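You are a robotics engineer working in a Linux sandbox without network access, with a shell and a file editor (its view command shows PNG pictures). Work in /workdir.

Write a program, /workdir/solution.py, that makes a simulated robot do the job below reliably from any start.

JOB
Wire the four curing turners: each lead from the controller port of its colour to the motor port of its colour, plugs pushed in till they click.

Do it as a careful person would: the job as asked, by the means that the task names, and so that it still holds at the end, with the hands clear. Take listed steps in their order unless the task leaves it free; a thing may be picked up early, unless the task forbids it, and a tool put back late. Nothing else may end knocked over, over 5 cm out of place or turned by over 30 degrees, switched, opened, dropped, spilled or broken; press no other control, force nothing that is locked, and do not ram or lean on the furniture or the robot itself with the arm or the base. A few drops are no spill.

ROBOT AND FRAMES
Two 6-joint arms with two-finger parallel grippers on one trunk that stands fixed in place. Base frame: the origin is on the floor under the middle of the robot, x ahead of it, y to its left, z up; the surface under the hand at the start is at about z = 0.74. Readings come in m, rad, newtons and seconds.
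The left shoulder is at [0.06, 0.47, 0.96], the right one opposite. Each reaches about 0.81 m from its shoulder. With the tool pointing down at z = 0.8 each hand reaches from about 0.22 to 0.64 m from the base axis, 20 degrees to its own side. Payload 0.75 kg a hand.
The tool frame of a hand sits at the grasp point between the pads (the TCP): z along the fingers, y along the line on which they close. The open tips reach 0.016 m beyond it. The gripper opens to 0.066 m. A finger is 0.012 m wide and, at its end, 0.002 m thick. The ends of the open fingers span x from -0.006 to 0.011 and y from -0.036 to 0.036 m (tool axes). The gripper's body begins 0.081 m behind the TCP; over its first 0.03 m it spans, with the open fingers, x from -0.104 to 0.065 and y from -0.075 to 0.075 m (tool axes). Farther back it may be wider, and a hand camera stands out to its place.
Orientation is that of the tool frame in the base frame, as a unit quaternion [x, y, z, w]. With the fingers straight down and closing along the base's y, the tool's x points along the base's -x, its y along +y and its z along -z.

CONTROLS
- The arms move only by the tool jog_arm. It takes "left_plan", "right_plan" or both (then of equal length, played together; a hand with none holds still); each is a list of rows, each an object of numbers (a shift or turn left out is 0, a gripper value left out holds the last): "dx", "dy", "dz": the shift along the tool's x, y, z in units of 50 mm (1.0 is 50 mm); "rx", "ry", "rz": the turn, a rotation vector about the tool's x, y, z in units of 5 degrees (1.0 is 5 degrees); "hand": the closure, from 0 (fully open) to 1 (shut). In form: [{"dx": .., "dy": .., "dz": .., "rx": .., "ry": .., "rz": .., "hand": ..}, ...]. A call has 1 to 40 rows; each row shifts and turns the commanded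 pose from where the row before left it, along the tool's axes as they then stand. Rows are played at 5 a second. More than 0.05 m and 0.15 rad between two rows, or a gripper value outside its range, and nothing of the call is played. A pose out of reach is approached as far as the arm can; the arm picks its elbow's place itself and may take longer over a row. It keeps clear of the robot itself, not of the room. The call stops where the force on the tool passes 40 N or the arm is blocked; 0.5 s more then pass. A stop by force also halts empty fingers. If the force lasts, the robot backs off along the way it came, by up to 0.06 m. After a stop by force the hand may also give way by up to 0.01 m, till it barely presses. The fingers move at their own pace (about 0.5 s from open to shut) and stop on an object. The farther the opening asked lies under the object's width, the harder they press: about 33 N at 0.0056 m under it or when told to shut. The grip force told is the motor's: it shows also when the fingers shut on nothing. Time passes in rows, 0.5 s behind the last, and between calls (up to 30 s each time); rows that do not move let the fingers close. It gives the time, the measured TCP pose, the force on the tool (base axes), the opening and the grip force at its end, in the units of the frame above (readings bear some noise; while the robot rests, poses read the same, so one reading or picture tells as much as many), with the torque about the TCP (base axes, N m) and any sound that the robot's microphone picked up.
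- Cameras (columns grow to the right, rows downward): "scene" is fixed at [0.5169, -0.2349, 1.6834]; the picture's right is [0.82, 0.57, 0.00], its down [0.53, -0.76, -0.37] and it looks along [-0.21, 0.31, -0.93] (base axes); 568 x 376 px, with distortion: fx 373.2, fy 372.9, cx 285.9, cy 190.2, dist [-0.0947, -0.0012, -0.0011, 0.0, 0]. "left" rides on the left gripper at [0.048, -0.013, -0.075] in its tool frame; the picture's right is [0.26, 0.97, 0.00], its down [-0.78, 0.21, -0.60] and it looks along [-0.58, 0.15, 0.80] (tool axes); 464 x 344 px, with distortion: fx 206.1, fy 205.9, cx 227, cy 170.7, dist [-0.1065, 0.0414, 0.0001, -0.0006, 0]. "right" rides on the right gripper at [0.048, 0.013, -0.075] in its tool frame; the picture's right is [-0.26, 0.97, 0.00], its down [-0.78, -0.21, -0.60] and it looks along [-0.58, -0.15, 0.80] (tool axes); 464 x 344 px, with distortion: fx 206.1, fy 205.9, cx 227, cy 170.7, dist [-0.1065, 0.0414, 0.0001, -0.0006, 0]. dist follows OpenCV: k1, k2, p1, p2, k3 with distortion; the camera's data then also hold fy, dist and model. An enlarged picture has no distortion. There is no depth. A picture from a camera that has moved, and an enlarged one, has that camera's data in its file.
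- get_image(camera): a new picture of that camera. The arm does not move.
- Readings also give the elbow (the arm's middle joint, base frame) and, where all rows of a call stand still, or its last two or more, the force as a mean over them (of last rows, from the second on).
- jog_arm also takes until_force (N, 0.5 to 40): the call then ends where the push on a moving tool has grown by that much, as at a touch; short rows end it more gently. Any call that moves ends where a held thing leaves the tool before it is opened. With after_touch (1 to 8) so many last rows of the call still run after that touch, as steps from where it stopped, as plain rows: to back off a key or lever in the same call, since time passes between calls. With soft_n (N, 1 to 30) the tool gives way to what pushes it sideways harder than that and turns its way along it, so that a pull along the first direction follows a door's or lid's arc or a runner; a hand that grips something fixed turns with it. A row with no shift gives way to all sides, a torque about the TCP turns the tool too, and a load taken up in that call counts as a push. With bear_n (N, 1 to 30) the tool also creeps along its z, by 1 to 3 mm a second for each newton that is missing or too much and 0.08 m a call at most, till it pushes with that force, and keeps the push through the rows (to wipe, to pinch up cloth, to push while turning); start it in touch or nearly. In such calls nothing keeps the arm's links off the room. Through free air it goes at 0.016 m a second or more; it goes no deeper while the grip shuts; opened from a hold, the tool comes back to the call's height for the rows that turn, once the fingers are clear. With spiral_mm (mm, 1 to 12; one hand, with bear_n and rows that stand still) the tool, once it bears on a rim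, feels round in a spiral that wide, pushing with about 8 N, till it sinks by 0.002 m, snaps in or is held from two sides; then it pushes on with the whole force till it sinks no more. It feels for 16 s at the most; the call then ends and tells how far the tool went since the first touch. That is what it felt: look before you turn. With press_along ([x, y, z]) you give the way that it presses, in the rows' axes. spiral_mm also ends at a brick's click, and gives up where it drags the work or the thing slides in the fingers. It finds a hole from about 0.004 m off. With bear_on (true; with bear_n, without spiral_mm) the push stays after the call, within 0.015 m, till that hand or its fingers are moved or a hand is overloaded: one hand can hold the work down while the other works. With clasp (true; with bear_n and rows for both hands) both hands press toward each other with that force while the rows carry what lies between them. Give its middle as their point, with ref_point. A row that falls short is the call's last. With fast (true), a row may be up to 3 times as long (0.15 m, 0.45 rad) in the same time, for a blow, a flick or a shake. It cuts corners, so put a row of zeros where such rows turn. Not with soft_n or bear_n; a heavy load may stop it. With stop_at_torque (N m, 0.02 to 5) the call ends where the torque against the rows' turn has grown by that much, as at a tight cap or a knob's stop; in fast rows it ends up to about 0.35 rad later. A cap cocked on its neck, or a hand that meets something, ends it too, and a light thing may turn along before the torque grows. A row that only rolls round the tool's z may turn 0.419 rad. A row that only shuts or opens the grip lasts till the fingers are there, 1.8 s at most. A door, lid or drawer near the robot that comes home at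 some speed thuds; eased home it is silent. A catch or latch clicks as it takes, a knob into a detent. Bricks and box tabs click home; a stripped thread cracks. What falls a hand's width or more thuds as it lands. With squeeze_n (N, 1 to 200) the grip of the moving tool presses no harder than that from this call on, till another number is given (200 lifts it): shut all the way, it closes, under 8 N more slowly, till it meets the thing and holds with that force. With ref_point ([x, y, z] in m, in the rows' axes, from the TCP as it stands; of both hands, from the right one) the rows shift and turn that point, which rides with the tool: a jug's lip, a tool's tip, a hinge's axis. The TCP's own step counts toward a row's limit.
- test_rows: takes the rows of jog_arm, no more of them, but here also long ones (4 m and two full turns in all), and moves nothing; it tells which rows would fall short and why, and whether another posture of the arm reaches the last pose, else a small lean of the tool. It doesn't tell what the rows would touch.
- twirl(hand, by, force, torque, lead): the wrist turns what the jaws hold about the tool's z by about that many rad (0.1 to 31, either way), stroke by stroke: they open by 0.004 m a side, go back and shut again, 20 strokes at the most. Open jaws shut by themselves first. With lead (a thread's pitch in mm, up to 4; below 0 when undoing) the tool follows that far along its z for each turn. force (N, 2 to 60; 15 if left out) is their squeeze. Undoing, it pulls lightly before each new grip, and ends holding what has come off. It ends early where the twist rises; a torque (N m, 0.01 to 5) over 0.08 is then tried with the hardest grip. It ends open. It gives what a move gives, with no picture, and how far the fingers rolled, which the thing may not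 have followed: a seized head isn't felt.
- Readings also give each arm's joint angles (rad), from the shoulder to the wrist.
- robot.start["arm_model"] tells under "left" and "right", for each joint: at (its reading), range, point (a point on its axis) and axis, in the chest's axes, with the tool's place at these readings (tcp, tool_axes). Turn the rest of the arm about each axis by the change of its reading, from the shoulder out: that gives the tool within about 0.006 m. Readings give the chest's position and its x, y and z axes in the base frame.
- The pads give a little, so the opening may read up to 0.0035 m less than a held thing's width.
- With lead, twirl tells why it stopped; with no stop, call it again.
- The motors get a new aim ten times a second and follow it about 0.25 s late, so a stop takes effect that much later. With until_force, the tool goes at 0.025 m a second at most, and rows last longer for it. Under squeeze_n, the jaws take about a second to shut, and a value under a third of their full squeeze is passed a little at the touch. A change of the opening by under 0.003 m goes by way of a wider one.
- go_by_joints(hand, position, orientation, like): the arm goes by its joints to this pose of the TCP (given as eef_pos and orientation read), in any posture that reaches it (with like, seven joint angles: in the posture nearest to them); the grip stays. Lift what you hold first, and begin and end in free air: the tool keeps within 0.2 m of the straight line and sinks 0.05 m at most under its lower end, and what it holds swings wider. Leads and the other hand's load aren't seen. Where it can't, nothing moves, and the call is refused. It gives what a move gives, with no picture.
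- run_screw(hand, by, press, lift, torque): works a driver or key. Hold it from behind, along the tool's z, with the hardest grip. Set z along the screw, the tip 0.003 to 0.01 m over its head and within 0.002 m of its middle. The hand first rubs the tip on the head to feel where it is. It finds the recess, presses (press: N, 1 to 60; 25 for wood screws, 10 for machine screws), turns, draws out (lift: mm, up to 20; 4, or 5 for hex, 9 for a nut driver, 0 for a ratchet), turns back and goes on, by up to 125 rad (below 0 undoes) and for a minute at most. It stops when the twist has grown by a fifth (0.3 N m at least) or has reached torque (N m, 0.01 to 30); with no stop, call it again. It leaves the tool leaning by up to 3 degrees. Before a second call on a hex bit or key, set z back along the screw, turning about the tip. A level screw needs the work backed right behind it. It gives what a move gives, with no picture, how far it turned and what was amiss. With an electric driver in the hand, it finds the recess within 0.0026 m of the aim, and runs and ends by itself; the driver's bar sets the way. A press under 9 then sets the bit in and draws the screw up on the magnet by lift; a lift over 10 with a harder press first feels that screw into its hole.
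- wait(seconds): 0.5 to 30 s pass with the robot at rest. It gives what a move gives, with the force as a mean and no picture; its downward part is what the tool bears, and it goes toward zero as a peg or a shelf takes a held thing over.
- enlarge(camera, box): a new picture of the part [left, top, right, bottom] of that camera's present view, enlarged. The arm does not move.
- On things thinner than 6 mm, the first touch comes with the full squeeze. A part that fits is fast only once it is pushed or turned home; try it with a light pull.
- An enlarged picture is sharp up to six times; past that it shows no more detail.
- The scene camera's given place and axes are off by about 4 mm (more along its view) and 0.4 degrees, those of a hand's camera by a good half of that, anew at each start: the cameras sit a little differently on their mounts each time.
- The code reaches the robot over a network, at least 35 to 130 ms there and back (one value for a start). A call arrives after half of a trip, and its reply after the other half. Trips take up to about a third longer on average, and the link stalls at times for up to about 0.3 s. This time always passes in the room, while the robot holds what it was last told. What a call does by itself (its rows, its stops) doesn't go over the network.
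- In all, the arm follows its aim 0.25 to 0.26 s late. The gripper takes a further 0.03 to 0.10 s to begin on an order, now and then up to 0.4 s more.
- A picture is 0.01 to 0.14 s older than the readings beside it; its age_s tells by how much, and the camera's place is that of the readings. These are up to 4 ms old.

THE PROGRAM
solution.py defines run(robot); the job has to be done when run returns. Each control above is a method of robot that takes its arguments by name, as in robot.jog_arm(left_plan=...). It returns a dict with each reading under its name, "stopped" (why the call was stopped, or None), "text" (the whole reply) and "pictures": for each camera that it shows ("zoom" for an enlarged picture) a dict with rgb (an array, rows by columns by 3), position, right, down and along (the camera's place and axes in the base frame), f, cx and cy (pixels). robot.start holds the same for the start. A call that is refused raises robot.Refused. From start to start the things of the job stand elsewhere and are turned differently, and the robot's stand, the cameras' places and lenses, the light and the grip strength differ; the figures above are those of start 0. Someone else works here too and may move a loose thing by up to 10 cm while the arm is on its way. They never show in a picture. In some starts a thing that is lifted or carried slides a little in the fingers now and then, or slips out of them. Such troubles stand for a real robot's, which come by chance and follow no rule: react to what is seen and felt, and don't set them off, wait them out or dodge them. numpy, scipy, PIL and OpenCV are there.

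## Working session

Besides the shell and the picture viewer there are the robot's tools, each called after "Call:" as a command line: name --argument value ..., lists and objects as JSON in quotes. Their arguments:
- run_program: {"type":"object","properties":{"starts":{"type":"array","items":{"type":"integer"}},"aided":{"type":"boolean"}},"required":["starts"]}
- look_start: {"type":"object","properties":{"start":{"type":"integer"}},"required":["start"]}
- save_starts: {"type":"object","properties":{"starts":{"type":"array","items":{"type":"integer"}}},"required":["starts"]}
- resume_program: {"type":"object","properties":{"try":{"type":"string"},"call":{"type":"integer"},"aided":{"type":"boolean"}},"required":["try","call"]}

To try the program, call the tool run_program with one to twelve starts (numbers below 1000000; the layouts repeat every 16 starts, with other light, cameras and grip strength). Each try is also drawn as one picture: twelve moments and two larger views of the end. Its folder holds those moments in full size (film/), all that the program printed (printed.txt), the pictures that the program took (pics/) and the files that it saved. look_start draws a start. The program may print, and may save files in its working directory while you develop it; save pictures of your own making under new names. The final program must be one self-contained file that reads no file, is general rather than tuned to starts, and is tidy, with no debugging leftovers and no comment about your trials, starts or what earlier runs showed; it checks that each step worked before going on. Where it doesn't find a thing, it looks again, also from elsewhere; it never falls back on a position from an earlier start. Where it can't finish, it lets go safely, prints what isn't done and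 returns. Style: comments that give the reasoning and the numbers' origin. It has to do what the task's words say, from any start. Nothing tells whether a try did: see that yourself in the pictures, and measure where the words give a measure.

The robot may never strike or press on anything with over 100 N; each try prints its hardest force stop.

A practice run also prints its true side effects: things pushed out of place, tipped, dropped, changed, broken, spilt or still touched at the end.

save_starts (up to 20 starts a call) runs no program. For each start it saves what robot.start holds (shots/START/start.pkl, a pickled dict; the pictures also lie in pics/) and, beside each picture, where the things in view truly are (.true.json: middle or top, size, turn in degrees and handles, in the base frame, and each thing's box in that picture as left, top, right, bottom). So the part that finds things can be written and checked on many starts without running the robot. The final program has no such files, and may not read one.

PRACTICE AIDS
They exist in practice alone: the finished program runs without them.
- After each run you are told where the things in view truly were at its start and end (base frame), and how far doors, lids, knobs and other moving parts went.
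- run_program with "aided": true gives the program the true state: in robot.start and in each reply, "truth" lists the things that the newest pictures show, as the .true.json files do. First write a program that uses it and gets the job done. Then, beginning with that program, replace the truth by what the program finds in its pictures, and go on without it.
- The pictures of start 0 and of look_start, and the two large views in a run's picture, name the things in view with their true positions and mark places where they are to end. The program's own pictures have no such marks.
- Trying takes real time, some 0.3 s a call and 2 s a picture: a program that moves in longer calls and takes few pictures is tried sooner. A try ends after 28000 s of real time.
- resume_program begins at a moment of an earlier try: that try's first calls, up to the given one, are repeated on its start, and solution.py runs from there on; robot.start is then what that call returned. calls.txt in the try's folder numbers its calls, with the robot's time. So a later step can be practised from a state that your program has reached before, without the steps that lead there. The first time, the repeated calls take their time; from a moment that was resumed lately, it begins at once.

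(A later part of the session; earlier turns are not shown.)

Call:
run_program --starts '[1,4,6,10,11,12,14,15,2,3,8,13]' --aided true

```text
start 1: the program ran to its end; ended at 819 s after 563 calls; force stops 0; side effects: none; picture: runs/015_start1/film.png
truly, at the start (base frame, m): green lead middle [0.311, 0.212, 0.743]; green plug middle [0.376, 0.299, 0.747], turned -55.0 degrees; green plug middle [0.415, 0.245, 0.747], turned -56.0 degrees; blue lead middle [0.304, 0.166, 0.745]; blue plug middle [0.412, 0.177, 0.748], turned -100.0 degrees; blue plug middle [0.399, 0.114, 0.747], turned -101.0 degrees; yellow lead middle [0.319, -0.041, 0.743]; yellow plug middle [0.417, 0.006, 0.747], turned -82.0 degrees; yellow plug middle [0.426, -0.059, 0.747], turned -82.0 degrees; red lead middle [0.311, -0.193, 0.743]; red plug middle [0.415, -0.162, 0.747], turned -91.0 degrees; red plug middle [0.414, -0.228, 0.747], turned -91.0 degrees
truly, at the end (base frame, m): green lead middle [0.366, -0.087, 0.771]; green plug middle [0.452, 0.006, 0.78], turned -92.0 degrees; green plug middle [0.454, -0.219, 0.78], turned -93.0 degrees; blue lead middle [0.36, -0.056, 0.759]; blue plug middle [0.455, -0.034, 0.78], turned -92.0 degrees; blue plug middle [0.455, -0.13, 0.78], turned -91.0 degrees; yellow lead middle [0.366, 0.16, 0.758]; yellow plug middle [0.455, 0.27, 0.78], turned -89.0 degrees; yellow plug middle [0.455, 0.045, 0.78], turned -90.0 degrees; red lead middle [0.387, 0.077, 0.772]; red plug middle [0.455, 0.179, 0.78], turned -88.0 degrees; red plug middle [0.455, 0.085, 0.78], turned -87.0 degrees
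349   the red plug is not where it was seen
368 ['heard: pop']
387 the green plug is not home in the motor
425   the red plug is not where it was seen
431   the red plug is out of reach
437   the red plug is not where it was seen
445   the red plug is not where it was seen
451   the red plug is out of reach
473   the red plug is not lined up with its hole
480   the red plug is not lined up with its hole
487   the red plug is not lined up with its hole
563 all four leads are wired

start 4: the program ran to its end; ended at 670 s after 425 calls; force stops 0; side effects: none; picture: runs/015_start4/film.png
truly, at the start (base frame, m): green lead middle [0.324, 0.243, 0.744]; green plug middle [0.41, 0.312, 0.747], turned -70.0 degrees; green plug middle [0.431, 0.249, 0.747], turned -69.0 degrees; blue lead middle [0.346, 0.147, 0.744]; blue plug middle [0.454, 0.162, 0.747], turned -99.0 degrees; blue plug middle [0.443, 0.098, 0.747], turned -100.0 degrees; yellow lead middle [0.319, 0.005, 0.743]; yellow plug middle [0.422, 0.04, 0.747], turned -89.0 degrees; yellow plug middle [0.424, -0.026, 0.747], turned -89.0 degrees; red lead middle [0.262, -0.112, 0.743]; red plug middle [0.37, -0.097, 0.747], turned -100.0 degrees; red plug middle [0.358, -0.162, 0.747], turned -100.0 degrees
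truly, at the end (base frame, m): green lead middle [0.371, -0.105, 0.773]; green plug middle [0.211, -0.08, 0.717], turned 171.0 degrees; green plug middle [0.505, -0.17, 0.78], turned -90.0 degrees; blue lead middle [0.415, -0.061, 0.778]; blue plug middle [0.505, 0.015, 0.78], turned -90.0 degrees; blue plug middle [0.505, -0.08, 0.78], turned -90.0 degrees; yellow lead middle [0.311, -0.465, 0.743]; yellow plug middle [0.331, -0.296, 0.747], turned -6.0 degrees; yellow plug middle [0.419, -0.594, 0.747], turned -139.0 degrees; red lead middle [0.462, -0.508, 0.743]; red plug middle [0.389, -0.346, 0.747], turned 29.0 degrees; red plug middle [0.619, -0.592, 0.747], turned -118.0 degrees
202   the green plug is out of reach
208   the green plug is out of reach
214   the green plug is out of reach
220   the green plug is out of reach
226   the green plug is out of reach
232   the green plug is out of reach
238   the green plug is out of reach
244   the green plug is out of reach
250   the green plug is out of reach
256   the green plug is out of reach
262   the green plug is out of reach
268   the green plug is out of reach
274   the green plug is out of reach
280   the green plug is out of reach
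286   the green plug is out of reach
292   the green plug is out of reach
298   the green plug is out of reach
304   the green plug is out of reach
310   the green plug is out of reach
316   the green plug is out of reach
322   the green plug is out of reach
328   the green plug is out of reach
334   the green plug is out of reach
340   the green plug is out of reach
346   the green plug is out of reach
352   the green plug is out of reach
358   the green plug is out of reach
364   the green plug is out of reach
370   the green plug is out of reach
376   the green plug is out of reach
382   the green plug is out of reach
388   the green plug is out of reach
394   the green plug is out of reach
400   the green plug is out of reach
406   the green plug is out of reach
412   the green plug is out of reach
418   the green plug is out of reach
424   the green plug is out of reach
425 not plugged in: red controller, red motor, yellow controller, yellow motor, green controller

start 6: the program ran to its end; ended at 539 s after 361 calls; force stops 1, the hardest at 40 N; side effects: none; picture: runs/015_start6/film.png
truly, at the start (base frame, m): green lead middle [0.278, 0.116, 0.745]; green plug middle [0.374, 0.166, 0.747], turned -78.0 degrees; green plug middle [0.387, 0.103, 0.748], turned -84.0 degrees; blue lead middle [0.284, 0.041, 0.743]; blue plug middle [0.393, 0.041, 0.747], turned -107.0 degrees; blue plug middle [0.373, -0.022, 0.747], turned -107.0 degrees; yellow lead middle [0.292, -0.149, 0.743]; yellow plug middle [0.4, -0.134, 0.747], turned -100.0 degrees; yellow plug middle [0.389, -0.199, 0.747], turned -100.0 degrees; red lead middle [0.292, -0.346, 0.743]; red plug middle [0.398, -0.319, 0.747], turned -93.0 degrees; red plug middle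 [0.394, -0.385, 0.747], turned -93.0 degrees
truly, at the end (base frame, m): green lead middle [0.364, -0.208, 0.764]; green plug middle [0.455, -0.095, 0.78], turned -90.0 degrees; green plug middle [0.455, -0.32, 0.78], turned -90.0 degrees; blue lead middle [0.354, -0.178, 0.758]; blue plug middle [0.455, -0.135, 0.78], turned -90.0 degrees; blue plug middle [0.455, -0.23, 0.78], turned -90.0 degrees; yellow lead middle [0.366, 0.058, 0.758]; yellow plug middle [0.455, 0.17, 0.78], turned -89.0 degrees; yellow plug middle [0.455, -0.055, 0.78], turned -90.0 degrees; red lead middle [0.353, 0.033, 0.759]; red plug middle [0.454, 0.081, 0.779], turned -90.0 degrees; red plug middle [0.455, -0.015, 0.78], turned -89.0 degrees
128   a finger stopped 13 mm above the table
361 all four leads are wired

start 10: the program ran to its end; ended at 576 s after 407 calls; force stops 0; side effects: none; picture: runs/015_start10/film.png
truly, at the start (base frame, m): green lead middle [0.286, 0.178, 0.743]; green plug middle [0.35, 0.267, 0.747], turned -53.0 degrees; green plug middle [0.39, 0.214, 0.747], turned -54.0 degrees; blue lead middle [0.345, 0.085, 0.744]; blue plug middle [0.464, 0.108, 0.747], turned -93.0 degrees; blue plug middle [0.431, 0.057, 0.747], turned -85.0 degrees; yellow lead middle [0.36, -0.028, 0.743]; yellow plug middle [0.468, -0.014, 0.747], turned -96.0 degrees; yellow plug middle [0.457, -0.074, 0.747], turned -99.0 degrees; red lead middle [0.309, -0.242, 0.743]; red plug middle [0.387, -0.166, 0.747], turned -63.0 degrees; red plug middle [0.417, -0.225, 0.747], turned -63.0 degrees
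truly, at the end (base frame, m): green lead middle [0.413, -0.108, 0.764]; green plug middle [0.505, 0.005, 0.78], turned -90.0 degrees; green plug middle [0.505, -0.22, 0.78], turned -90.0 degrees; blue lead middle [0.403, -0.084, 0.759]; blue plug middle [0.505, -0.035, 0.78], turned -90.0 degrees; blue plug middle [0.505, -0.13, 0.78], turned -90.0 degrees; yellow lead middle [0.416, 0.158, 0.758]; yellow plug middle [0.505, 0.27, 0.78], turned -90.0 degrees; yellow plug middle [0.505, 0.045, 0.78], turned -90.0 degrees; red lead middle [0.403, 0.135, 0.759]; red plug middle [0.505, 0.18, 0.78], turned -90.0 degrees; red plug middle [0.505, 0.085, 0.78], turned -90.0 degrees
407 all four leads are wired

start 11: the program ran to its end; ended at 895 s after 633 calls; force stops 6, the hardest at 40 N; side effects: none; picture: runs/015_start11/film.png
truly, at the start (base frame, m): green lead middle [0.337, 0.224, 0.743]; green plug middle [0.406, 0.309, 0.747], turned -56.0 degrees; green plug middle [0.442, 0.254, 0.747], turned -56.0 degrees; blue lead middle [0.346, 0.052, 0.743]; blue plug middle [0.419, 0.134, 0.747], turned -60.0 degrees; blue plug middle [0.452, 0.077, 0.747], turned -61.0 degrees; yellow lead middle [0.34, -0.026, 0.744]; yellow plug middle [0.438, 0.023, 0.748], turned -81.0 degrees; yellow plug middle [0.447, -0.043, 0.747], turned -82.0 degrees; red lead middle [0.362, -0.248, 0.743]; red plug middle [0.431, -0.164, 0.747], turned -57.0 degrees; red plug middle [0.467, -0.219, 0.747], turned -57.0 degrees
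truly, at the end (base frame, m): green lead middle [0.414, -0.061, 0.763]; green plug middle [0.505, 0.055, 0.78], turned -90.0 degrees; green plug middle [0.505, -0.17, 0.78], turned -91.0 degrees; blue lead middle [0.403, -0.043, 0.757]; blue plug middle [0.504, 0.015, 0.779], turned -90.0 degrees; blue plug middle [0.505, -0.08, 0.78], turned -90.0 degrees; yellow lead middle [0.416, 0.208, 0.758]; yellow plug middle [0.505, 0.32, 0.78], turned -89.0 degrees; yellow plug middle [0.505, 0.095, 0.78], turned -89.0 degrees; red lead middle [0.403, 0.184, 0.759]; red plug middle [0.505, 0.23, 0.78], turned -90.0 degrees; red plug middle [0.505, 0.135, 0.78], turned -90.0 degrees
71   a finger stopped 11 mm above the table
170   no click from the blue plug
182   no click from the blue plug
186   the blue plug is not lined up with its hole
303   a finger stopped 11 mm above the table
318   a finger stopped 11 mm above the table
333   a finger stopped 11 mm above the table
383   no click from the green plug
387   the green plug is not lined up with its hole
420   no click from the green plug
424   the green plug is not lined up with its hole
633 all four leads are wired

start 12: the program ran to its end; ended at 534 s after 364 calls; force stops 0; side effects: none; picture: runs/015_start12/film.png
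truly, at the start (base frame, m): green lead middle [0.326, 0.367, 0.743]; green plug middle [0.435, 0.373, 0.747], turned -105.0 degrees; green plug middle [0.418, 0.309, 0.747], turned -105.0 degrees; blue lead middle [0.329, 0.177, 0.743]; blue plug middle [0.42, 0.229, 0.747], turned -74.0 degrees; blue plug middle [0.441, 0.172, 0.747], turned -82.0 degrees; yellow lead middle [0.323, 0.04, 0.743]; yellow plug middle [0.432, 0.062, 0.747], turned -94.0 degrees; yellow plug middle [0.421, -0.002, 0.747], turned -100.0 degrees; red lead middle [0.336, -0.074, 0.743]; red plug middle [0.445, -0.067, 0.747], turned -104.0 degrees; red plug middle [0.428, -0.131, 0.747], turned -105.0 degrees
truly, at the end (base frame, m): green lead middle [0.413, -0.008, 0.766]; green plug middle [0.505, 0.105, 0.78], turned -90.0 degrees; green plug middle [0.505, -0.12, 0.78], turned -90.0 degrees; blue lead middle [0.403, 0.016, 0.759]; blue plug middle [0.505, 0.065, 0.78], turned -90.0 degrees; blue plug middle [0.505, -0.03, 0.78], turned -90.0 degrees; yellow lead middle [0.416, 0.259, 0.758]; yellow plug middle [0.505, 0.37, 0.78], turned -90.0 degrees; yellow plug middle [0.505, 0.145, 0.78], turned -90.0 degrees; red lead middle [0.403, 0.234, 0.759]; red plug middle [0.505, 0.28, 0.78], turned -91.0 degrees; red plug middle [0.505, 0.185, 0.78], turned -90.0 degrees
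364 all four leads are wired

start 14: the program ran to its end; ended at 523 s after 367 calls; force stops 0; side effects: none; picture: runs/015_start14/film.png
truly, at the start (base frame, m): green lead middle [0.327, 0.194, 0.743]; green plug middle [0.431, 0.229, 0.747], turned -89.0 degrees; green plug middle [0.432, 0.163, 0.747], turned -89.0 degrees; blue lead middle [0.37, 0.073, 0.743]; blue plug middle [0.477, 0.093, 0.747], turned -97.0 degrees; blue plug middle [0.469, 0.027, 0.747], turned -97.0 degrees; yellow lead middle [0.371, -0.085, 0.743]; yellow plug middle [0.47, -0.044, 0.747], turned -84.0 degrees; yellow plug middle [0.479, -0.109, 0.747], turned -87.0 degrees; red lead middle [0.353, -0.207, 0.743]; red plug middle [0.464, -0.218, 0.747], turned -112.0 degrees; red plug middle [0.435, -0.277, 0.747], turned -115.0 degrees
truly, at the end (base frame, m): green lead middle [0.414, -0.158, 0.764]; green plug middle [0.505, -0.045, 0.78], turned -90.0 degrees; green plug middle [0.505, -0.27, 0.78], turned -91.0 degrees; blue lead middle [0.404, -0.13, 0.758]; blue plug middle [0.505, -0.085, 0.78], turned -90.0 degrees; blue plug middle [0.505, -0.18, 0.78], turned -90.0 degrees; yellow lead middle [0.415, 0.109, 0.757]; yellow plug middle [0.505, 0.22, 0.78], turned -90.0 degrees; yellow plug middle [0.504, -0.005, 0.779], turned -91.0 degrees; red lead middle [0.403, 0.081, 0.759]; red plug middle [0.505, 0.13, 0.78], turned -90.0 degrees; red plug middle [0.504, 0.034, 0.779], turned -89.0 degrees
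367 all four leads are wired

start 15: the program ran to its end; ended at 2185 s after 1578 calls; force stops 31, the hardest at 40 N; side effects: none; picture: runs/015_start15/film.png
truly, at the start (base frame, m): green lead middle [0.295, 0.231, 0.745]; green plug middle [0.404, 0.255, 0.747], turned -94.0 degrees; green plug middle [0.393, 0.191, 0.747], turned -96.0 degrees; blue lead middle [0.293, 0.12, 0.744]; blue plug middle [0.402, 0.111, 0.747], turned -114.0 degrees; blue plug middle [0.377, 0.049, 0.747], turned -112.0 degrees; yellow lead middle [0.365, -0.006, 0.75]; yellow plug middle [0.465, 0.037, 0.747], turned -84.0 degrees; yellow plug middle [0.473, -0.028, 0.747], turned -84.0 degrees; red lead middle [0.356, -0.053, 0.743]; red plug middle [0.464, -0.072, 0.747], turned -118.0 degrees; red plug middle [0.433, -0.13, 0.747], turned -118.0 degrees
truly, at the end (base frame, m): green lead middle [0.426, -0.097, 0.76]; green plug middle [0.505, 0.005, 0.78], turned -90.0 degrees; green plug middle [0.505, -0.22, 0.78], turned -90.0 degrees; blue lead middle [0.434, -0.09, 0.767]; blue plug middle [0.505, -0.035, 0.78], turned -90.0 degrees; blue plug middle [0.505, -0.13, 0.78], turned -90.0 degrees; yellow lead middle [0.414, 0.159, 0.762]; yellow plug middle [0.505, 0.27, 0.78], turned -90.0 degrees; yellow plug middle [0.504, 0.045, 0.779], turned -90.0 degrees; red lead middle [0.403, 0.134, 0.759]; red plug middle [0.505, 0.18, 0.78], turned -90.0 degrees; red plug middle [0.505, 0.085, 0.78], turned -90.0 degrees
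lue plug is not lined up with its hole
174   no click from the blue plug
178   the blue plug is not lined up with its hole
219   no click from the blue plug
230   no click from the blue plug
234   the blue plug is not lined up with its hole
335   no click from the green plug
347   no click from the green plug
351   the green plug is not lined up with its hole
384   no click from the green plug
392   the green plug is not lined up with its hole
435   no click from the green plug
439   the green plug is not lined up with its hole
481   no click from the green plug
493   no click from the green plug
505   no click from the green plug
550   no click from the green plug
561   no click from the green plug
565   the green plug is not lined up with its hole
610   no click from the green plug
614   the green plug is not lined up with its hole
650   no click from the green plug
654   the green plug is not lined up with its hole
687   no click from the green plug
698   no click from the green plug
711   no click from the green plug
747   no click from the green plug
758   no click from the green plug
770   no click from the green plug
797   the green plug is not lined up with its hole
830   no click from the green plug
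841   no click from the green plug
845   the green plug is not lined up with its hole
886   no click from the green plug
898   no click from the green plug
904   the green plug is not lined up with its hole
936   no click from the green plug
940   the green plug is not lined up with its hole
972   no click from the green plug
983   no click from the green plug
994   no click from the green plug
1027   no click from the green plug
1040   no click from the green plug
1044   the green plug is not lined up with its hole
1086   no click from the green plug
1098   no click from the green plug
1109   no click from the green plug
1318 the blue plug is not home in the controller
1325 ['heard: pop']
1328   the blue plug is not lined up with its hole
1341   the blue plug is not where it was seen
1365   the blue plug is not lined up with its hole
1372   the blue plug is not lined up with its hole
1379   the blue plug is not lined up with its hole
1412   no click from the blue plug
1416   the blue plug is not lined up with its hole
1471   no click from the blue plug
1475   the blue plug is not lined up with its hole
1509   no click from the blue plug
1520   no click from the blue plug
1524   the blue plug is not lined up with its hole
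1578 all four leads are wired

start 2: the program ran to its end; ended at 617 s after 423 calls; force stops 1, the hardest at 40 N; side effects: none; picture: runs/015_start2/film.png
truly, at the start (base frame, m): green lead middle [0.302, 0.302, 0.743]; green plug middle [0.4, 0.348, 0.747], turned -82.0 degrees; green plug middle [0.409, 0.283, 0.747], turned -82.0 degrees; blue lead middle [0.282, 0.133, 0.743]; blue plug middle [0.389, 0.153, 0.747], turned -97.0 degrees; blue plug middle [0.381, 0.087, 0.747], turned -97.0 degrees; yellow lead middle [0.3, -0.073, 0.743]; yellow plug middle [0.379, -0.002, 0.747], turned -60.0 degrees; yellow plug middle [0.412, -0.059, 0.747], turned -60.0 degrees; red lead middle [0.249, -0.189, 0.743]; red plug middle [0.337, -0.125, 0.747], turned -72.0 degrees; red plug middle [0.358, -0.188, 0.747], turned -72.0 degrees
truly, at the end (base frame, m): green lead middle [0.363, -0.052, 0.76]; green plug middle [0.455, 0.055, 0.78], turned -90.0 degrees; green plug middle [0.454, -0.17, 0.78], turned -91.0 degrees; blue lead middle [0.362, -0.019, 0.759]; blue plug middle [0.455, 0.015, 0.78], turned -90.0 degrees; blue plug middle [0.454, -0.08, 0.779], turned -90.0 degrees; yellow lead middle [0.365, 0.211, 0.758]; yellow plug middle [0.454, 0.32, 0.78], turned -89.0 degrees; yellow plug middle [0.454, 0.095, 0.781], turned -89.0 degrees; red lead middle [0.353, 0.185, 0.758]; red plug middle [0.455, 0.23, 0.78], turned -89.0 degrees; red plug middle [0.454, 0.135, 0.779], turned -90.0 degrees
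86   no click from the blue plug
90   the blue plug is not lined up with its hole
423 all four leads are wired

start 3: the program ran to its end; ended at 577 s after 407 calls; force stops 0; side effects: none; picture: runs/015_start3/film.png
truly, at the start (base frame, m): green lead middle [0.351, 0.187, 0.743]; green plug middle [0.461, 0.189, 0.747], turned -103.0 degrees; green plug middle [0.44, 0.125, 0.747], turned -108.0 degrees; blue lead middle [0.331, 0.071, 0.743]; blue plug middle [0.435, 0.038, 0.747], turned -121.0 degrees; blue plug middle [0.399, -0.013, 0.747], turned -125.0 degrees; yellow lead middle [0.299, -0.152, 0.743]; yellow plug middle [0.38, -0.079, 0.747], turned -66.0 degrees; yellow plug middle [0.407, -0.139, 0.747], turned -66.0 degrees; red lead middle [0.266, -0.22, 0.744]; red plug middle [0.373, -0.198, 0.747], turned -96.0 degrees; red plug middle [0.366, -0.263, 0.747], turned -96.0 degrees
truly, at the end (base frame, m): green lead middle [0.414, -0.158, 0.764]; green plug middle [0.505, -0.045, 0.78], turned -90.0 degrees; green plug middle [0.505, -0.27, 0.78], turned -90.0 degrees; blue lead middle [0.403, -0.129, 0.759]; blue plug middle [0.505, -0.085, 0.78], turned -90.0 degrees; blue plug middle [0.504, -0.18, 0.78], turned -89.0 degrees; yellow lead middle [0.416, 0.108, 0.758]; yellow plug middle [0.505, 0.22, 0.78], turned -90.0 degrees; yellow plug middle [0.505, -0.005, 0.78], turned -90.0 degrees; red lead middle [0.403, 0.083, 0.758]; red plug middle [0.504, 0.13, 0.779], turned -90.0 degrees; red plug middle [0.505, 0.035, 0.78], turned -90.0 degrees
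73   a finger stopped 12 mm above the table
172   the green plug is not lined up with its hole
407 all four leads are wired

start 8: the program ran to its end; ended at 600 s after 407 calls; force stops 3, the hardest at 40 N; side effects: none; picture: runs/015_start8/film.png
truly, at the start (base frame, m): green lead middle [0.302, 0.192, 0.743]; green plug middle [0.405, 0.229, 0.747], turned -88.0 degrees; green plug middle [0.407, 0.163, 0.747], turned -88.0 degrees; blue lead middle [0.327, -0.023, 0.743]; blue plug middle [0.433, 0.017, 0.747], turned -88.0 degrees; blue plug middle [0.429, -0.049, 0.747], turned -88.0 degrees; yellow lead middle [0.336, -0.048, 0.744]; yellow plug middle [0.44, -0.016, 0.747], turned -90.0 degrees; yellow plug middle [0.44, -0.082, 0.747], turned -90.0 degrees; red lead middle [0.363, -0.197, 0.743]; red plug middle [0.469, -0.173, 0.747], turned -95.0 degrees; red plug middle [0.464, -0.239, 0.747], turned -95.0 degrees
truly, at the end (base frame, m): green lead middle [0.414, -0.107, 0.763]; green plug middle [0.504, 0.005, 0.779], turned -90.0 degrees; green plug middle [0.505, -0.22, 0.78], turned -90.0 degrees; blue lead middle [0.403, -0.087, 0.757]; blue plug middle [0.504, -0.035, 0.779], turned -90.0 degrees; blue plug middle [0.505, -0.13, 0.78], turned -89.0 degrees; yellow lead middle [0.416, 0.158, 0.757]; yellow plug middle [0.505, 0.27, 0.78], turned -90.0 degrees; yellow plug middle [0.505, 0.045, 0.779], turned -90.0 degrees; red lead middle [0.403, 0.134, 0.759]; red plug middle [0.505, 0.18, 0.78], turned -90.0 degrees; red plug middle [0.505, 0.085, 0.78], turned -90.0 degrees
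407 all four leads are wired

start 13: the program ran to its end; ended at 660 s after 465 calls; force stops 2, the hardest at 40 N; side effects: none; picture: runs/015_start13/film.png
truly, at the start (base frame, m): green lead middle [0.352, 0.267, 0.743]; green plug middle [0.428, 0.345, 0.747], turned -62.0 degrees; green plug middle [0.459, 0.287, 0.747], turned -62.0 degrees; blue lead middle [0.318, 0.201, 0.745]; blue plug middle [0.423, 0.228, 0.747], turned -94.0 degrees; blue plug middle [0.42, 0.161, 0.747], turned -94.0 degrees; yellow lead middle [0.359, 0.115, 0.743]; yellow plug middle [0.467, 0.107, 0.747], turned -112.0 degrees; yellow plug middle [0.443, 0.046, 0.747], turned -111.0 degrees; red lead middle [0.365, -0.045, 0.743]; red plug middle [0.467, -0.006, 0.747], turned -87.0 degrees; red plug middle [0.47, -0.072, 0.747], turned -87.0 degrees
truly, at the end (base frame, m): green lead middle [0.414, -0.058, 0.763]; green plug middle [0.505, 0.055, 0.78], turned -90.0 degrees; green plug middle [0.505, -0.17, 0.78], turned -90.0 degrees; blue lead middle [0.404, -0.035, 0.758]; blue plug middle [0.505, 0.015, 0.78], turned -90.0 degrees; blue plug middle [0.505, -0.08, 0.78], turned -90.0 degrees; yellow lead middle [0.416, 0.209, 0.758]; yellow plug middle [0.505, 0.32, 0.78], turned -90.0 degrees; yellow plug middle [0.505, 0.095, 0.78], turned -90.0 degrees; red lead middle [0.403, 0.185, 0.759]; red plug middle [0.505, 0.23, 0.78], turned -90.0 degrees; red plug middle [0.505, 0.135, 0.78], turned -90.0 degrees
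58 drew out yellow 0.044 share 0.94
71   a finger stopped 13 mm above the table
86   a finger stopped 13 mm above the table
465 all four leads are wired
```

```bash
cd /workdir && cp p[1-6]_*.py old/ && sed -n 1,90p runs/015_start4/notes.txt | cut -c1-230
```

```text
    [23 p15] chart y -95,-103,-1 h0 0.99; g -88,173,-1 h20 1.00; g -109,236,-0 h19 1.00; b -76,21,-1 h-10 1.00; b -65,86,-0 h-9 1.00; r -149,-173,-0 h-9 1.00; r -161,-238,-0 h-10 1.00; y -97,-36,-0 h1 1.00
[23 p15] right hand takes the red plug aside
    [25 p16] chart r -150,-170,2 h-10 1.00; r -162,-235,2 h-10 1.00
    [25 p16] grasp planned 0.0 cable 0.0 share 1.00 at 355,-164,747 h-10 -> 0.0 cable 0.0 open 0.028 roll 0 at 351,-160,749 h-10
    [29 p16] feel_down above -2.8 off [ 0.2 -1.2]
    [32 p17] in hand [-1.9 -0.1  5.3] pitch 0 fit True share 0.77 width 0.014
    [33 p17] pick [-1.9 -0.1  5.3] pitch 0 fit True width 0.0139
    [39 p17] feel_down above 5.4 off [0.7 0.5]
    [41 p17] laid down at 95,-665,0 h-50
    [45 p20] chart y -97,-36,-1 h0 1.00; g -88,173,-0 h21 1.00; g -109,236,-0 h19 1.00; b -76,22,-1 h-10 1.00; b -65,87,-0 h-9 1.00; y -95,-102,-0 h1 1.00; r -130,-423,-1 h119 0.95; r 100,-671,-0 h-28 1.00
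[45 p20] right hand takes the yellow plug aside
    [47 p21] chart y -97,-34,1 h1 1.00; y -96,-100,2 h1 1.00
    [47 p21] grasp planned 0.0 cable 0.0 share 1.00 at 421,-27,747 h1 -> 0.0 cable 0.0 open 0.028 roll 0 at 416,-26,749 h1
    [52 p21] feel_down above -2.6 off [-1.1 -1.4]
    [55 p22] in hand [ 1.8 -0.8  2.4] pitch -15 fit True share 0.57 width 0.0141
    [61 p22] feel_down above -3.0 off [-1.8 -0.8]
    [64 p23] in hand [-0.6 -0.8  0.6] pitch 15 fit True share 0.80 width 0.0138
    [65 p23] pick [-0.6 -0.8  0.6] pitch 15 fit True width 0.0138
    [69 p23] feel_down above 2.1 off [0.4 0.2]
    [71 p23] laid down at -100,-665,0 h-50
    [75 p26] chart g -88,172,-0 h20 1.00; g -109,236,-0 h19 1.00; b -76,21,-1 h-10 1.00; b -65,86,-0 h-9 1.00; r -130,-423,-1 h119 0.97; r 99,-670,-0 h-28 1.00; y -189,-373,0 h83 1.00; y -100,-672,-0 h-49 0.99
[75 p26] left hand takes the blue plug to the motor
    [77 p27] chart b -66,87,1 h-8 1.00; b -76,22,-0 h-10 1.00
    [77 p27] grasp planned 0.0 cable 0.0 share 1.00 at 440,96,747 h-10 -> 0.0 cable 0.0 open 0.028 roll 0 at 436,98,747 h-10
    [81 p27] feel_down above -1.1 off [-1.1  1.3]
    [84 p28] in hand [0.1 0.8 3.3] pitch -1 fit True share 1.00 width 0.0139
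    [85 p28] pick [0.1 0.8 3.3] pitch -1 fit True width 0.0139
    [89 p28] feel_down above 2.4 off [-0.7  0.1]
    [91 p28] laid down at -160,-155,0 h-50
    [95 p31] chart g -104,134,-1 h51 0.99; g -123,211,-1 h50 0.99; b -159,-156,-1 h-50 1.00; b -57,73,-1 h33 0.99; r -130,-423,-1 h119 0.96; r 99,-671,-0 h-28 1.00; y -188,-373,0 h83 1.00; y -100,-673,-0 h-49 0.99
[95 p31] right hand takes the blue plug to the motor
    [97 p32] chart b -159,-150,2 h-51 1.00
    [97 p32] grasp planned 0.0 cable 0.0 share 1.00 at 357,-81,747 h-50 -> 0.0 cable 0.0 open 0.028 roll 0 at 355,-72,749 h-51
    [101 p32] feel_down above -2.6 off [-0.5  0.2]
    [104 p33] in hand [-0.3 -0.3  3.9] pitch 2 fit True share 0.96 width 0.0139
    [105 p33] pick [-0.3 -0.3  3.9] pitch 2 fit True width 0.0139
    [109 p34] sight plug 0.93 moved [ 0.6 -0.2 -0.3] -0 port 0.61 0.48 moved [-0.8  1.2  1.9] tip [-36.9  -6.6  -7.9] [-0. -0. -0.]
    [111 p35] sight plug 0.80 moved [ 0.7 -0.2 -0.6] -1 port 0.77 0.84 moved [-0.3  0.   0. ] tip [-22.2   1.   -0.2] [-0. -1.  0.]
    [113 p36] sight plug 0.77 moved [-0.   0.1  0. ] 0 port 0.75 0.80 moved [0.2 0.1 0.2] tip [-11.9   0.5  -0.1] [ 0.  0. -0.]
    [116 p36] before push [-3.  -0.9  0.2] [-0.  0.  0.] stretch 0.526 [ -9.8 -10.    1.9]
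    [117] ['the right tool went since the first touch: [0.0058, 0.0001, -0.0001]', 'heard: snap', 'stopped in row 3 (right hand): it sank and bears again, or is held from two sides; the commanded pose is now t']
    [117 p36] after push [10.7  0.1 -0.3] [-1.  1.  0.] [2.3 2.2 0.7] 0.0139
[119 p36]   clicked into the motor
    [123 p39] chart g -107,114,-1 h64 0.97; g -140,178,-1 h63 0.95; b -53,69,-1 h47 1.00; r -130,-423,-1 h119 0.96; r 100,-670,-0 h-28 1.00; y -188,-372,0 h83 0.99; y -100,-672,-0 h-49 0.99
[123 p39] left hand takes the blue plug to the controller
    [125 p40] chart g -142,178,1 h64 0.59; g -109,112,3 h67 0.86; b -55,70,-1 h48 1.00
    [125 p40] grasp planned 0.0 cable 0.0 share 1.00 at 463,144,747 h47 -> 0.0 cable 0.0 open 0.028 roll 0 at 459,142,747 h48
    [129 p40] feel_down above -0.9 off [0.5 1.4]
    [132 p41] in hand [-1.8  0.9  2.3] pitch 3 fit True share 1.00 width 0.0137
    [133 p41] pick [-1.8  0.9  2.3] pitch 3 fit True width 0.0137
    [137 p42] sight plug 0.96 moved [ 0.1 -0.1  0.1] -0 port 0.55 0.65 moved [ 0.4  0.2 -0.6] tip [-38.2   3.7  -4.1] [-12.   0.   1.]
    [139 p43] sight plug 0.91 moved [-0.  0.  0.] 0 port 0.64 0.56 moved [-0.1  0.2 -0. ] tip [-22.5   0.3   0.5] [-11.  -0.   0.]
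    [141 p44] sight plug 0.96 moved [ 0.  0. -0.] -0 port 0.64 0.57 moved [-0.1 -0.  -0.2] tip [-11.4  -0.5  -0.6] [-12.   0.   0.]
    [144 p44] before push [-2.9 -0.2 -0.1] [-12.  -0.  -0.] stretch 0.538 [-8.9 11.2  2.6]
    [145] ['the left tool went since the first touch: [0.0067, 0.0002, 0.0004]', 'heard: snap', 'stopped in row 3 (left hand): it sank and bears again, or is held from two sides; the commanded pose is now th']
    [145 p44] after push [ 9.3 -0.5 -0. ] [-11.   2.  -1.] [-0.9  0.5  2. ] 0.0137
[147 p44]   clicked into the controller
    [151 p47] chart g -105,74,-1 h75 0.96; g -161,123,-1 h72 0.97; r -130,-423,-1 h119 0.95; r 99,-670,-0 h-28 1.00; y -188,-372,0 h83 1.00; y -100,-672,-0 h-49 1.00
[151 p47] left hand takes the green plug to the motor
    [153 p48] chart g -107,74,0 h76 1.00
    [153 p48] grasp planned 0.0 cable 0.0 share 0.96 at 411,148,746 h75 -> 0.0 cable 0.0 open 0.028 roll 0 at 408,145,748 h76
    [158 p48] feel_down above -1.4 off [1.9 0.5]
    [161 p49] in hand [-4.1  0.9  1.1] pitch -1 fit True share 0.96 width 0.0139
    [162 p49] pick [-4.1  0.9  1.1] pitch -1 fit True width 0.0139
    [166 p49] feel_down above 0.7 off [ 1.9 -0.6]
    [168 p49] laid down at -205,-170,0 h-50
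    [172 p52] chart g -215,13,-2 h86 1.00; g -204,-171,4 h-43 0.92; r -130,-423,-1 h119 0.95; r 100,-671,-0 h-28 1.00; y -188,-373,-0 h83 1.00; y -100,-673,-0 h-49 0.99
[172 p52] right hand takes the green plug to the motor
    [174 p53] chart g -205,-165,7 h-42 0.92
    [174 p53] grasp planned 0.0 cable 0.0 share 0.92 at 312,-96,751 h-43 -> 0.9 cable 0.0 open 0.028 roll 0 at 305,-84,754 h-42
    [178 p53] feel_down above -2.1 off [-0.3  0.5]
    [181 p54] in hand [ 5.8 -0.9  6.6] pitch 0 fit True share 0.98 width 0.0198
    [182 p54] pick [ 5.8 -0.9  6.6] pitch 0 fit True width 0.0198
    [186 p55] sight plug 1.00 moved [-0.1 -0.   0.1] 0 port 0.82 0.84 moved [-1.4  1.   1.8] tip [-37.4  -5.6  -6.8] [-0.  0. -1.]
    [188 p56] sight plug 1.00 moved [-0.1  0.   0.1] -0 port 1.00 0.83 moved [ 1.   0.1 -0.1] tip [-23.4   0.5  -0.9] [-0. -1.  0.]
    [190 p57] sight plug 0.94 moved [-0.1  0.   0.1] 0 port 1.00 0.76 moved [0.3 0.1 0. ] tip [-11.9   0.8   1.3] [0. 1. 0.]
    [193 p57] before push [-2.3 -0.6  0.6] [-0.  1. -0.] stretch 0.458 [-7.5 -5.3  2.5]
    [194] ['the right tool went since the first touch: [0.0075, 0.0004, 0.0016]', 'heard: snap', 'stopped in row 3 (right hand): it sank and bears again, or is held from two sides; the commanded pose is now t']
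    [194 p57] after push [ 9.5  0.3 -2.2] [-2.  4.  0.] [ 1.3  1.1 -0.1] 0.0198
[196 p57]   clicked into the motor
    [200 p60] chart r -130,-423,-1 h119 0.95; r 99,-670,-0 h-29 1.00; y -188,-372,0 h83 0.99; y -100,-672,-0 h-49 0.99
[200 p60] right hand takes the green plug to the controller
    [202 p61] chart 
[202 p61]   the green plug is out of reach
    [202 p61] grasp planned 5.9 cable 0.028 share 0.00 at 384,-69,747 h-157 -> None
    [206 p64] chart r -130,-423,-1 h119 0.96; r 99,-670,-0 h-28 1.00; y -188,-372,0 h82 1.00; y -100,-672,-0 h-49 1.00
[206 p64] right hand takes the green plug to the controller
    [208 p65] chart 
[208 p65]   the green plug is out of reach
    [208 p65] grasp planned 7.8 cable 0.036000000000000004 share 0.00 at 381,-69,747 h-157 -> None
```

```bash
cd /workdir && cat cm.py pv.py ps.py tr.py bias.py ts.py tc.py off.py
```

```text
import sys,glob,cv2,numpy as np
run=sys.argv[1]; cols=int(sys.argv[2]) if len(sys.argv)>2 else 4
fs=sorted(glob.glob(f'/workdir/runs/{run}/chart*.png'))
if len(sys.argv)>3: fs=fs[int(sys.argv[3]):int(sys.argv[4])]
o=[]
for f in fs:
    im=cv2.imread(f); im=cv2.resize(im,None,fx=1640/cols/im.shape[1],fy=1640/cols/im.shape[1],interpolation=cv2.INTER_AREA)
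    cv2.putText(im,f[-8:-4],(3,im.shape[0]-5),0,0.5,(0,0,0),1); im[:,-1]=0; im[-1]=0; o.append(im)
while len(o)%cols: o.append(np.zeros_like(o[0]))
cv2.imwrite('/workdir/v/c.png',np.vstack([np.hstack(o[i:i+cols]) for i in range(0,len(o),cols)]))
# pv.py run cols width p1 p2 ... : montage of the run's pictures by their p-number in notes.txt -> v/a.png
import sys,glob
from mont import mont
fs=sorted(glob.glob(f'/workdir/runs/{sys.argv[1]}/pics/*_zoom.png'),key=lambda f:int(f.split('/')[-1].split('_')[0]))
mont([fs[int(n)-1] for n in sys.argv[4:]],'/workdir/v/a.png',int(sys.argv[2]),int(sys.argv[3]))
# ps.py runs... : one line per push
import sys,re
for run in sys.argv[1:]:
    L=open(f'/workdir/runs/{run}/notes.txt').read().split('\n')
    who=''
    for i,l in enumerate(L):
        m=re.search(r'(left|right) hand takes the (\w+)',l)
        if m: who=m.group(1)[0]+' '+m.group(2)[0]+(' m' if 'motor' in l else ' c')
        if 'sight' in l: s=re.search(r'plug ([\d.]+).*port ([\d.]+) ([\d.]+)',l).groups()
        if 'before push' in l:
            j=i+1; ex=''
            while 'after push' not in L[j]: ex+=L[j]; j+=1
            went=re.search(r'touch: (\[[^\]]*\])',ex)
            went=[round(1000*v,1) for v in eval(went.group(1))] if went else ''
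            b=re.findall(r'\[[^\]]*\]',l); a=re.findall(r'\[[^\]]*\]',L[j])
            st=re.search(r'stretch ([\d.]+)',l).group(1)
            print(run[:3],run[9:],b[0].split()[0][1:],who,re.sub(' +',' ',f"{b[1]} r{b[2].strip('[] ').split()[0]} s{st} {'SNAP' if 'snap' in ex else '----'} {'40N' if '40 N' in ex else ''} went {went} after {a[1]}"),' '.join(s))
# tr.py run colour from to : true plug poses per call
import pickle,sys,numpy as np
L=pickle.load(open(f'/workdir/runs/{sys.argv[1]}/log.pkl','rb'))
for i in range(int(sys.argv[3]),int(sys.argv[4])+1):
    n,k,r=L[i]
    o=[]
    for x in r.get('truth') or []:
        if x['name']==sys.argv[2]+' plug':
            h=np.radians(x['yaw']+90); t=np.radians(x.get('tilt',90)); d=np.array([np.cos(h)*np.sin(t),np.sin(h)*np.sin(t),-np.cos(t)])
            o.append(f"{np.round(np.array(x['centre'])*1000).astype(int)} h{x['yaw']+90:.0f} t{x.get('tilt')} {x.get('foot_top_z')} tip{np.round((np.array(x['centre'])+0.025*d)*1000,1)}")
    print(i,n[:4],[a for a in k if a in('bear_n','until_force')],' | '.join(o))
# bias.py runs... : estimated minus true tip at the last sight of each first attempt and before the push
import pickle,sys,re,numpy as np
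def arr(s): return np.array([float(v) for v in s.strip('[] ').split()])
rows=[]
for run in sys.argv[1:]:
    L=pickle.load(open(f'/workdir/runs/{run}/log.pkl','rb'))
    seats={}
    for n,k,r in L:
        for x in r.get('truth') or []:
            if x['name'].endswith('plug') and abs(x['centre'][2]-.78)<.0015 and abs(x['centre'][0]-.505)<.0015: seats.setdefault(x['name'].split()[0],[]).append(x['centre'][1])
    g=np.max(seats['blue']) if 'blue' in seats else None
    cy=round((np.min(seats['blue'])+.155)/.025)*.025
    off=dict(ym=.245,rm=.155,rc=.06,yc=.02,gc=-.02,bc=-.06,bm=-.155,gm=-.245)
    for l in open(f'/workdir/runs/{run}/notes.txt'):
        m=re.search(r'(left|right) hand takes the (\w+)',l)
        if m: hand=m.group(1); col=m.group(2); kind='m' if 'motor' in l else 'c'; pm=np.zeros(3); hm=np.zeros(3); first=True; 
        if 'feel_down' in l: above=float(re.search(r'above (\S+)',l).group(1))
        def true(i):
            best=None
            for x in L[i][2]['truth']:
                if x['name']==col+' plug':
                    h=np.radians(x['yaw']+90); t=np.radians(x['tilt']); d=np.array([np.cos(h)*np.sin(t),np.sin(h)*np.sin(t),-np.cos(t)])
                    tip=(np.array(x['centre'])+0.025*d-[.52,cy+off[col[0]+kind],.78])*1000
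                    if best is None or np.linalg.norm(tip)<np.linalg.norm(best[0]): best=(tip,x['tilt']-90)
            return best
        if 'sight' in l:
            b=re.findall(r'\[[^\]]*\]',l); hm+=arr(b[1]); pm+=arr(b[2]); i=int(b[0][1:].split()[0]); e=arr(b[3])-true(i)[0]; pe=arr(b[4])[1]+true(i)[1]
        if 'before push' in l and first:
            first=False; b=re.findall(r'\[[^\]]*\]',l); i=int(b[0][1:].split()[0]); t=true(i)[0]
            print(run[9:],i,hand[0],col[0],kind,'err',e.round(1),f'pitch {pe:.0f}','port moved',pm.round(1),'plug moved',hm.round(1),'above',above,'true',t.round(1))
            rows.append(np.r_[e,pe,pm,hm,t])
rows=np.array(rows); np.set_printoptions(suppress=True,linewidth=200); print(np.median(rows,0).round(1)); print(rows.std(0).round(1))
# ts.py runs... : replays the sights of each plug_in offline and compares with the truth
import sys,re,numpy as np
from off import *
g=lib(ALL); globals().update(g)
last={}
_fp=g['fit_plug']
def fp(*a,**k):
    r=_fp(*a,**k); last['s']=max(last.get('s',0),r[1]); return r
g['fit_plug']=fp
rows=[]; V='-v' in sys.argv
for run in [a for a in sys.argv[1:] if a[0]!='-']:
    robot,arms,rig=calibrated(run,g); L=robot.log
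    ys=[p[1][1] for n,k,r in L for p in true_plugs(r,'blue') if abs(p[1][2]-.78)<.0015 and p[1][0]>.45]
    xs=[p[1][0] for n,k,r in L[-3:] for p in true_plugs(r) if abs(p[1][2]-.78)<.0015]
    cy=round((min(ys)+.155)/.025)*.025; fx=round((np.median(xs)+.015)/.005)*.005
    off=dict(ym=.245,rm=.155,rc=.06,yc=.02,gc=-.02,bc=-.06,bm=-.155,gm=-.245); n=0
    for l in open(f'/workdir/runs/{run}/notes.txt'):
        m=re.search(r"(left|right) hand takes the (\w+).*'(motor|controller)'",l)
        if m: arm=arms[m.group(1)]; col=m.group(2); kind=m.group(3); held=USUAL_HOLD; port=rig.ports[col,kind]; n=0
        if ' sight ' in l:
            i=int(l.split()[0][1:]); arm.note(L[i-1][2]); robot.at=i; last.clear(); n+=1
            h,p=sight(arm,col,held,port); held=held if h is None else h; port=port if p is None else p
            P=np.array([fx,cy+off[col[0]+kind[0]],.78])
            _,c,d=min(true_plugs(L[i][2],col),key=lambda t:np.linalg.norm(t[1]-P))
            if d[0]<0: d=d*[-1,-1,1]
            T=np.linalg.inv(port)@arm.pose@held
            e=(carry(T,[TIP,0,0])-(c+.025*d-P))*1000; pe=np.degrees(np.arcsin(T[2,0])-np.arcsin(d[2])); hp=between(USUAL_HOLD,held)[4]/DEG
            if n%3==0: rows.append(np.r_[e,pe,last['s']])
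            if V or h is None or (n%3==0 and (np.abs(e).max()>1.6 or abs(hp)>10)): print(run[9:],i,n,arm.name[0],col[0],kind[0],e.round(1),f'pitch err {pe:.0f} in hand {hp:.0f} share {last["s"]:.2f} w {arm.width*1000:.1f}',p is not None)
rows=np.array(rows); np.set_printoptions(suppress=True); print(len(rows),np.median(rows,0).round(2),(1.48*np.median(abs(rows-np.median(rows,0)),0)).round(2))
# tc.py run call... : replays Job.look (ending at this call) and the choice
import sys,re,numpy as np,pickle
from off import *
g=lib(ALL); globals().update(g)
def fmt(T): return f'{T[0,3]*1000:.0f},{T[1,3]*1000:.0f},{T[2,3]*1000:.0f} h{heading_of(T)/DEG:.0f}'
def load(run,call):
    robot,arms,rig=calibrated(run,g)
    c=[c for c in pickle.load(open(f'/workdir/runs/{run}/charts.pkl','rb')) if c['call']==call][0]
    rig.filled=set(c['filled']); views=[]
    for k,(pose,f,centre,gain) in enumerate(c['views']):
        v=View(robot.pic[call-len(c['views'])+1+k],gain); v.pose=pose; views.append(v)
    return robot,arms,rig,views
if __name__=='__main__':
  import time
  for call in map(int,sys.argv[2:]):
    robot,arms,rig,views=load(sys.argv[1],call); filled=rig.filled; rig.filled=set()
    job=Job(arms,rig); rig.filled=filled; t=time.time()
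    chart=job.chart=Chart(views,rig); R=np.linalg.inv(rig.spot(0,0))
    print(call,f'{time.time()-t:.1f}s','; '.join(f'{p.colour[0]} {fmt(R@p.pose)} {p.share:.2f}' for p in chart.plugs))
    for e in sorted(job.errands(),key=lambda e:e[0])[:3]:
        print('  ',e.turn,e.plug.colour,fmt(R@e.plug.pose),e.port,[(a.name[0],(round(float(b.cost),2),b.cable) if (b:=best_grasp(a,e.plug,chart,[])) else None) for a in arms.values()],
              'holds',[round(float(h[0]),1) for h in holds(e.plug,chart)][::2][:12])
    for c in COLOURS:
        if len(rig.free_ports(c))==1: print('   hidden end',c,[fmt(R@p.pose) for p in chart.hidden_end(c,rig.seats(c))])
import pickle,glob,json,sys
def lib(parts=('p1_base.py','p2_vision.py')):
    g={}
    for p in parts: exec(compile(open('/workdir/'+p).read(),p,'exec'),g)
    return g
def pics(run):
    log=pickle.load(open(f'/workdir/runs/{run}/log.pkl','rb'))
    return [(e[1],e[2],list(e[3]['pictures'].values())[0],e[3].get('truth'),e[4] if len(e)>4 else None) for e in log if e[0]=='pic']

def zooms(run):
    """(call number, kwargs, picture dict with rgb, reply) for each enlarged picture of a dev run"""
    import numpy as np
    from PIL import Image
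    log=pickle.load(open(f'/workdir/runs/{run}/log.pkl','rb'))
    fs=sorted(glob.glob(f'/workdir/runs/{run}/pics/*_zoom.png'),key=lambda f:int(f.split('/')[-1].split('_')[0]))
    es=[(i,e) for i,e in enumerate(log) if e[0]=='enlarge']
    return log,[(i,e[1],dict(e[2]['pictures']['zoom'],rgb=np.array(Image.open(f).convert('RGB'))),e[2]) for (i,e),f in zip(es,fs)]

ALL=('p1_base.py','p2_vision.py','p3_motion.py','p4_table.py','p5_hands.py','p6_job.py')
class Fake:
    """Hands out the recorded replies of a dev run in order (or from .at)."""
    def __init__(s,run):
        s.log,Z=zooms(run); s.start=s.log[0][2]; s.at=1; s.pic={i:p for i,k,p,r in Z}
    def reply(s,**k):
        r=dict(s.log[s.at][2])
        if s.at in s.pic: r['pictures']={'zoom':s.pic[s.at]}
        s.at+=1; return r
    jog_arm=enlarge=reply
def calibrated(run,g):
    import os,numpy as np
    robot=Fake(run); arms={n:g['Arm'](robot,n) for n in g['SIDE']}
    f=f'/workdir/runs/{run}/cal.pkl'
    if not os.path.exists(f):
        S=[]
        for i,(n,k,r) in enumerate(robot.log):
            if n=='enlarge':
                if k['box'][1]!=5: break
                arm=arms[k['camera']]; robot.at=i; view=arm.look([0]*4)
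                for name,pose in g['find_ports'](view).items():
                    S.append(g['Sighting'](arm,arm.read,name,(view.project(g['carry'](pose,g['PORT_MARKS']))-view.centre)/view.f))
        ports=g['calibrate'](arms,S)
        pickle.dump((ports,{n:(a.zeros,a.mount) for n,a in arms.items()}),open(f,'wb'))
    ports,c=pickle.load(open(f,'rb'))
    for n,a in arms.items(): a.zeros,a.mount=c[n]
    return robot,arms,g['Rig'](ports)
def true_plugs(reply,colour=None):
    import numpy as np
    o=[]
    for x in reply.get('truth') or []:
        if x['name'].endswith('plug') and (colour is None or x['name'].startswith(colour)):
            h=np.radians(x['yaw']+90); t=np.radians(x['tilt'])
            o.append((x['name'].split()[0],np.array(x['centre']),np.array([np.cos(h)*np.sin(t),np.sin(h)*np.sin(t),-np.cos(t)])))
    return o
```

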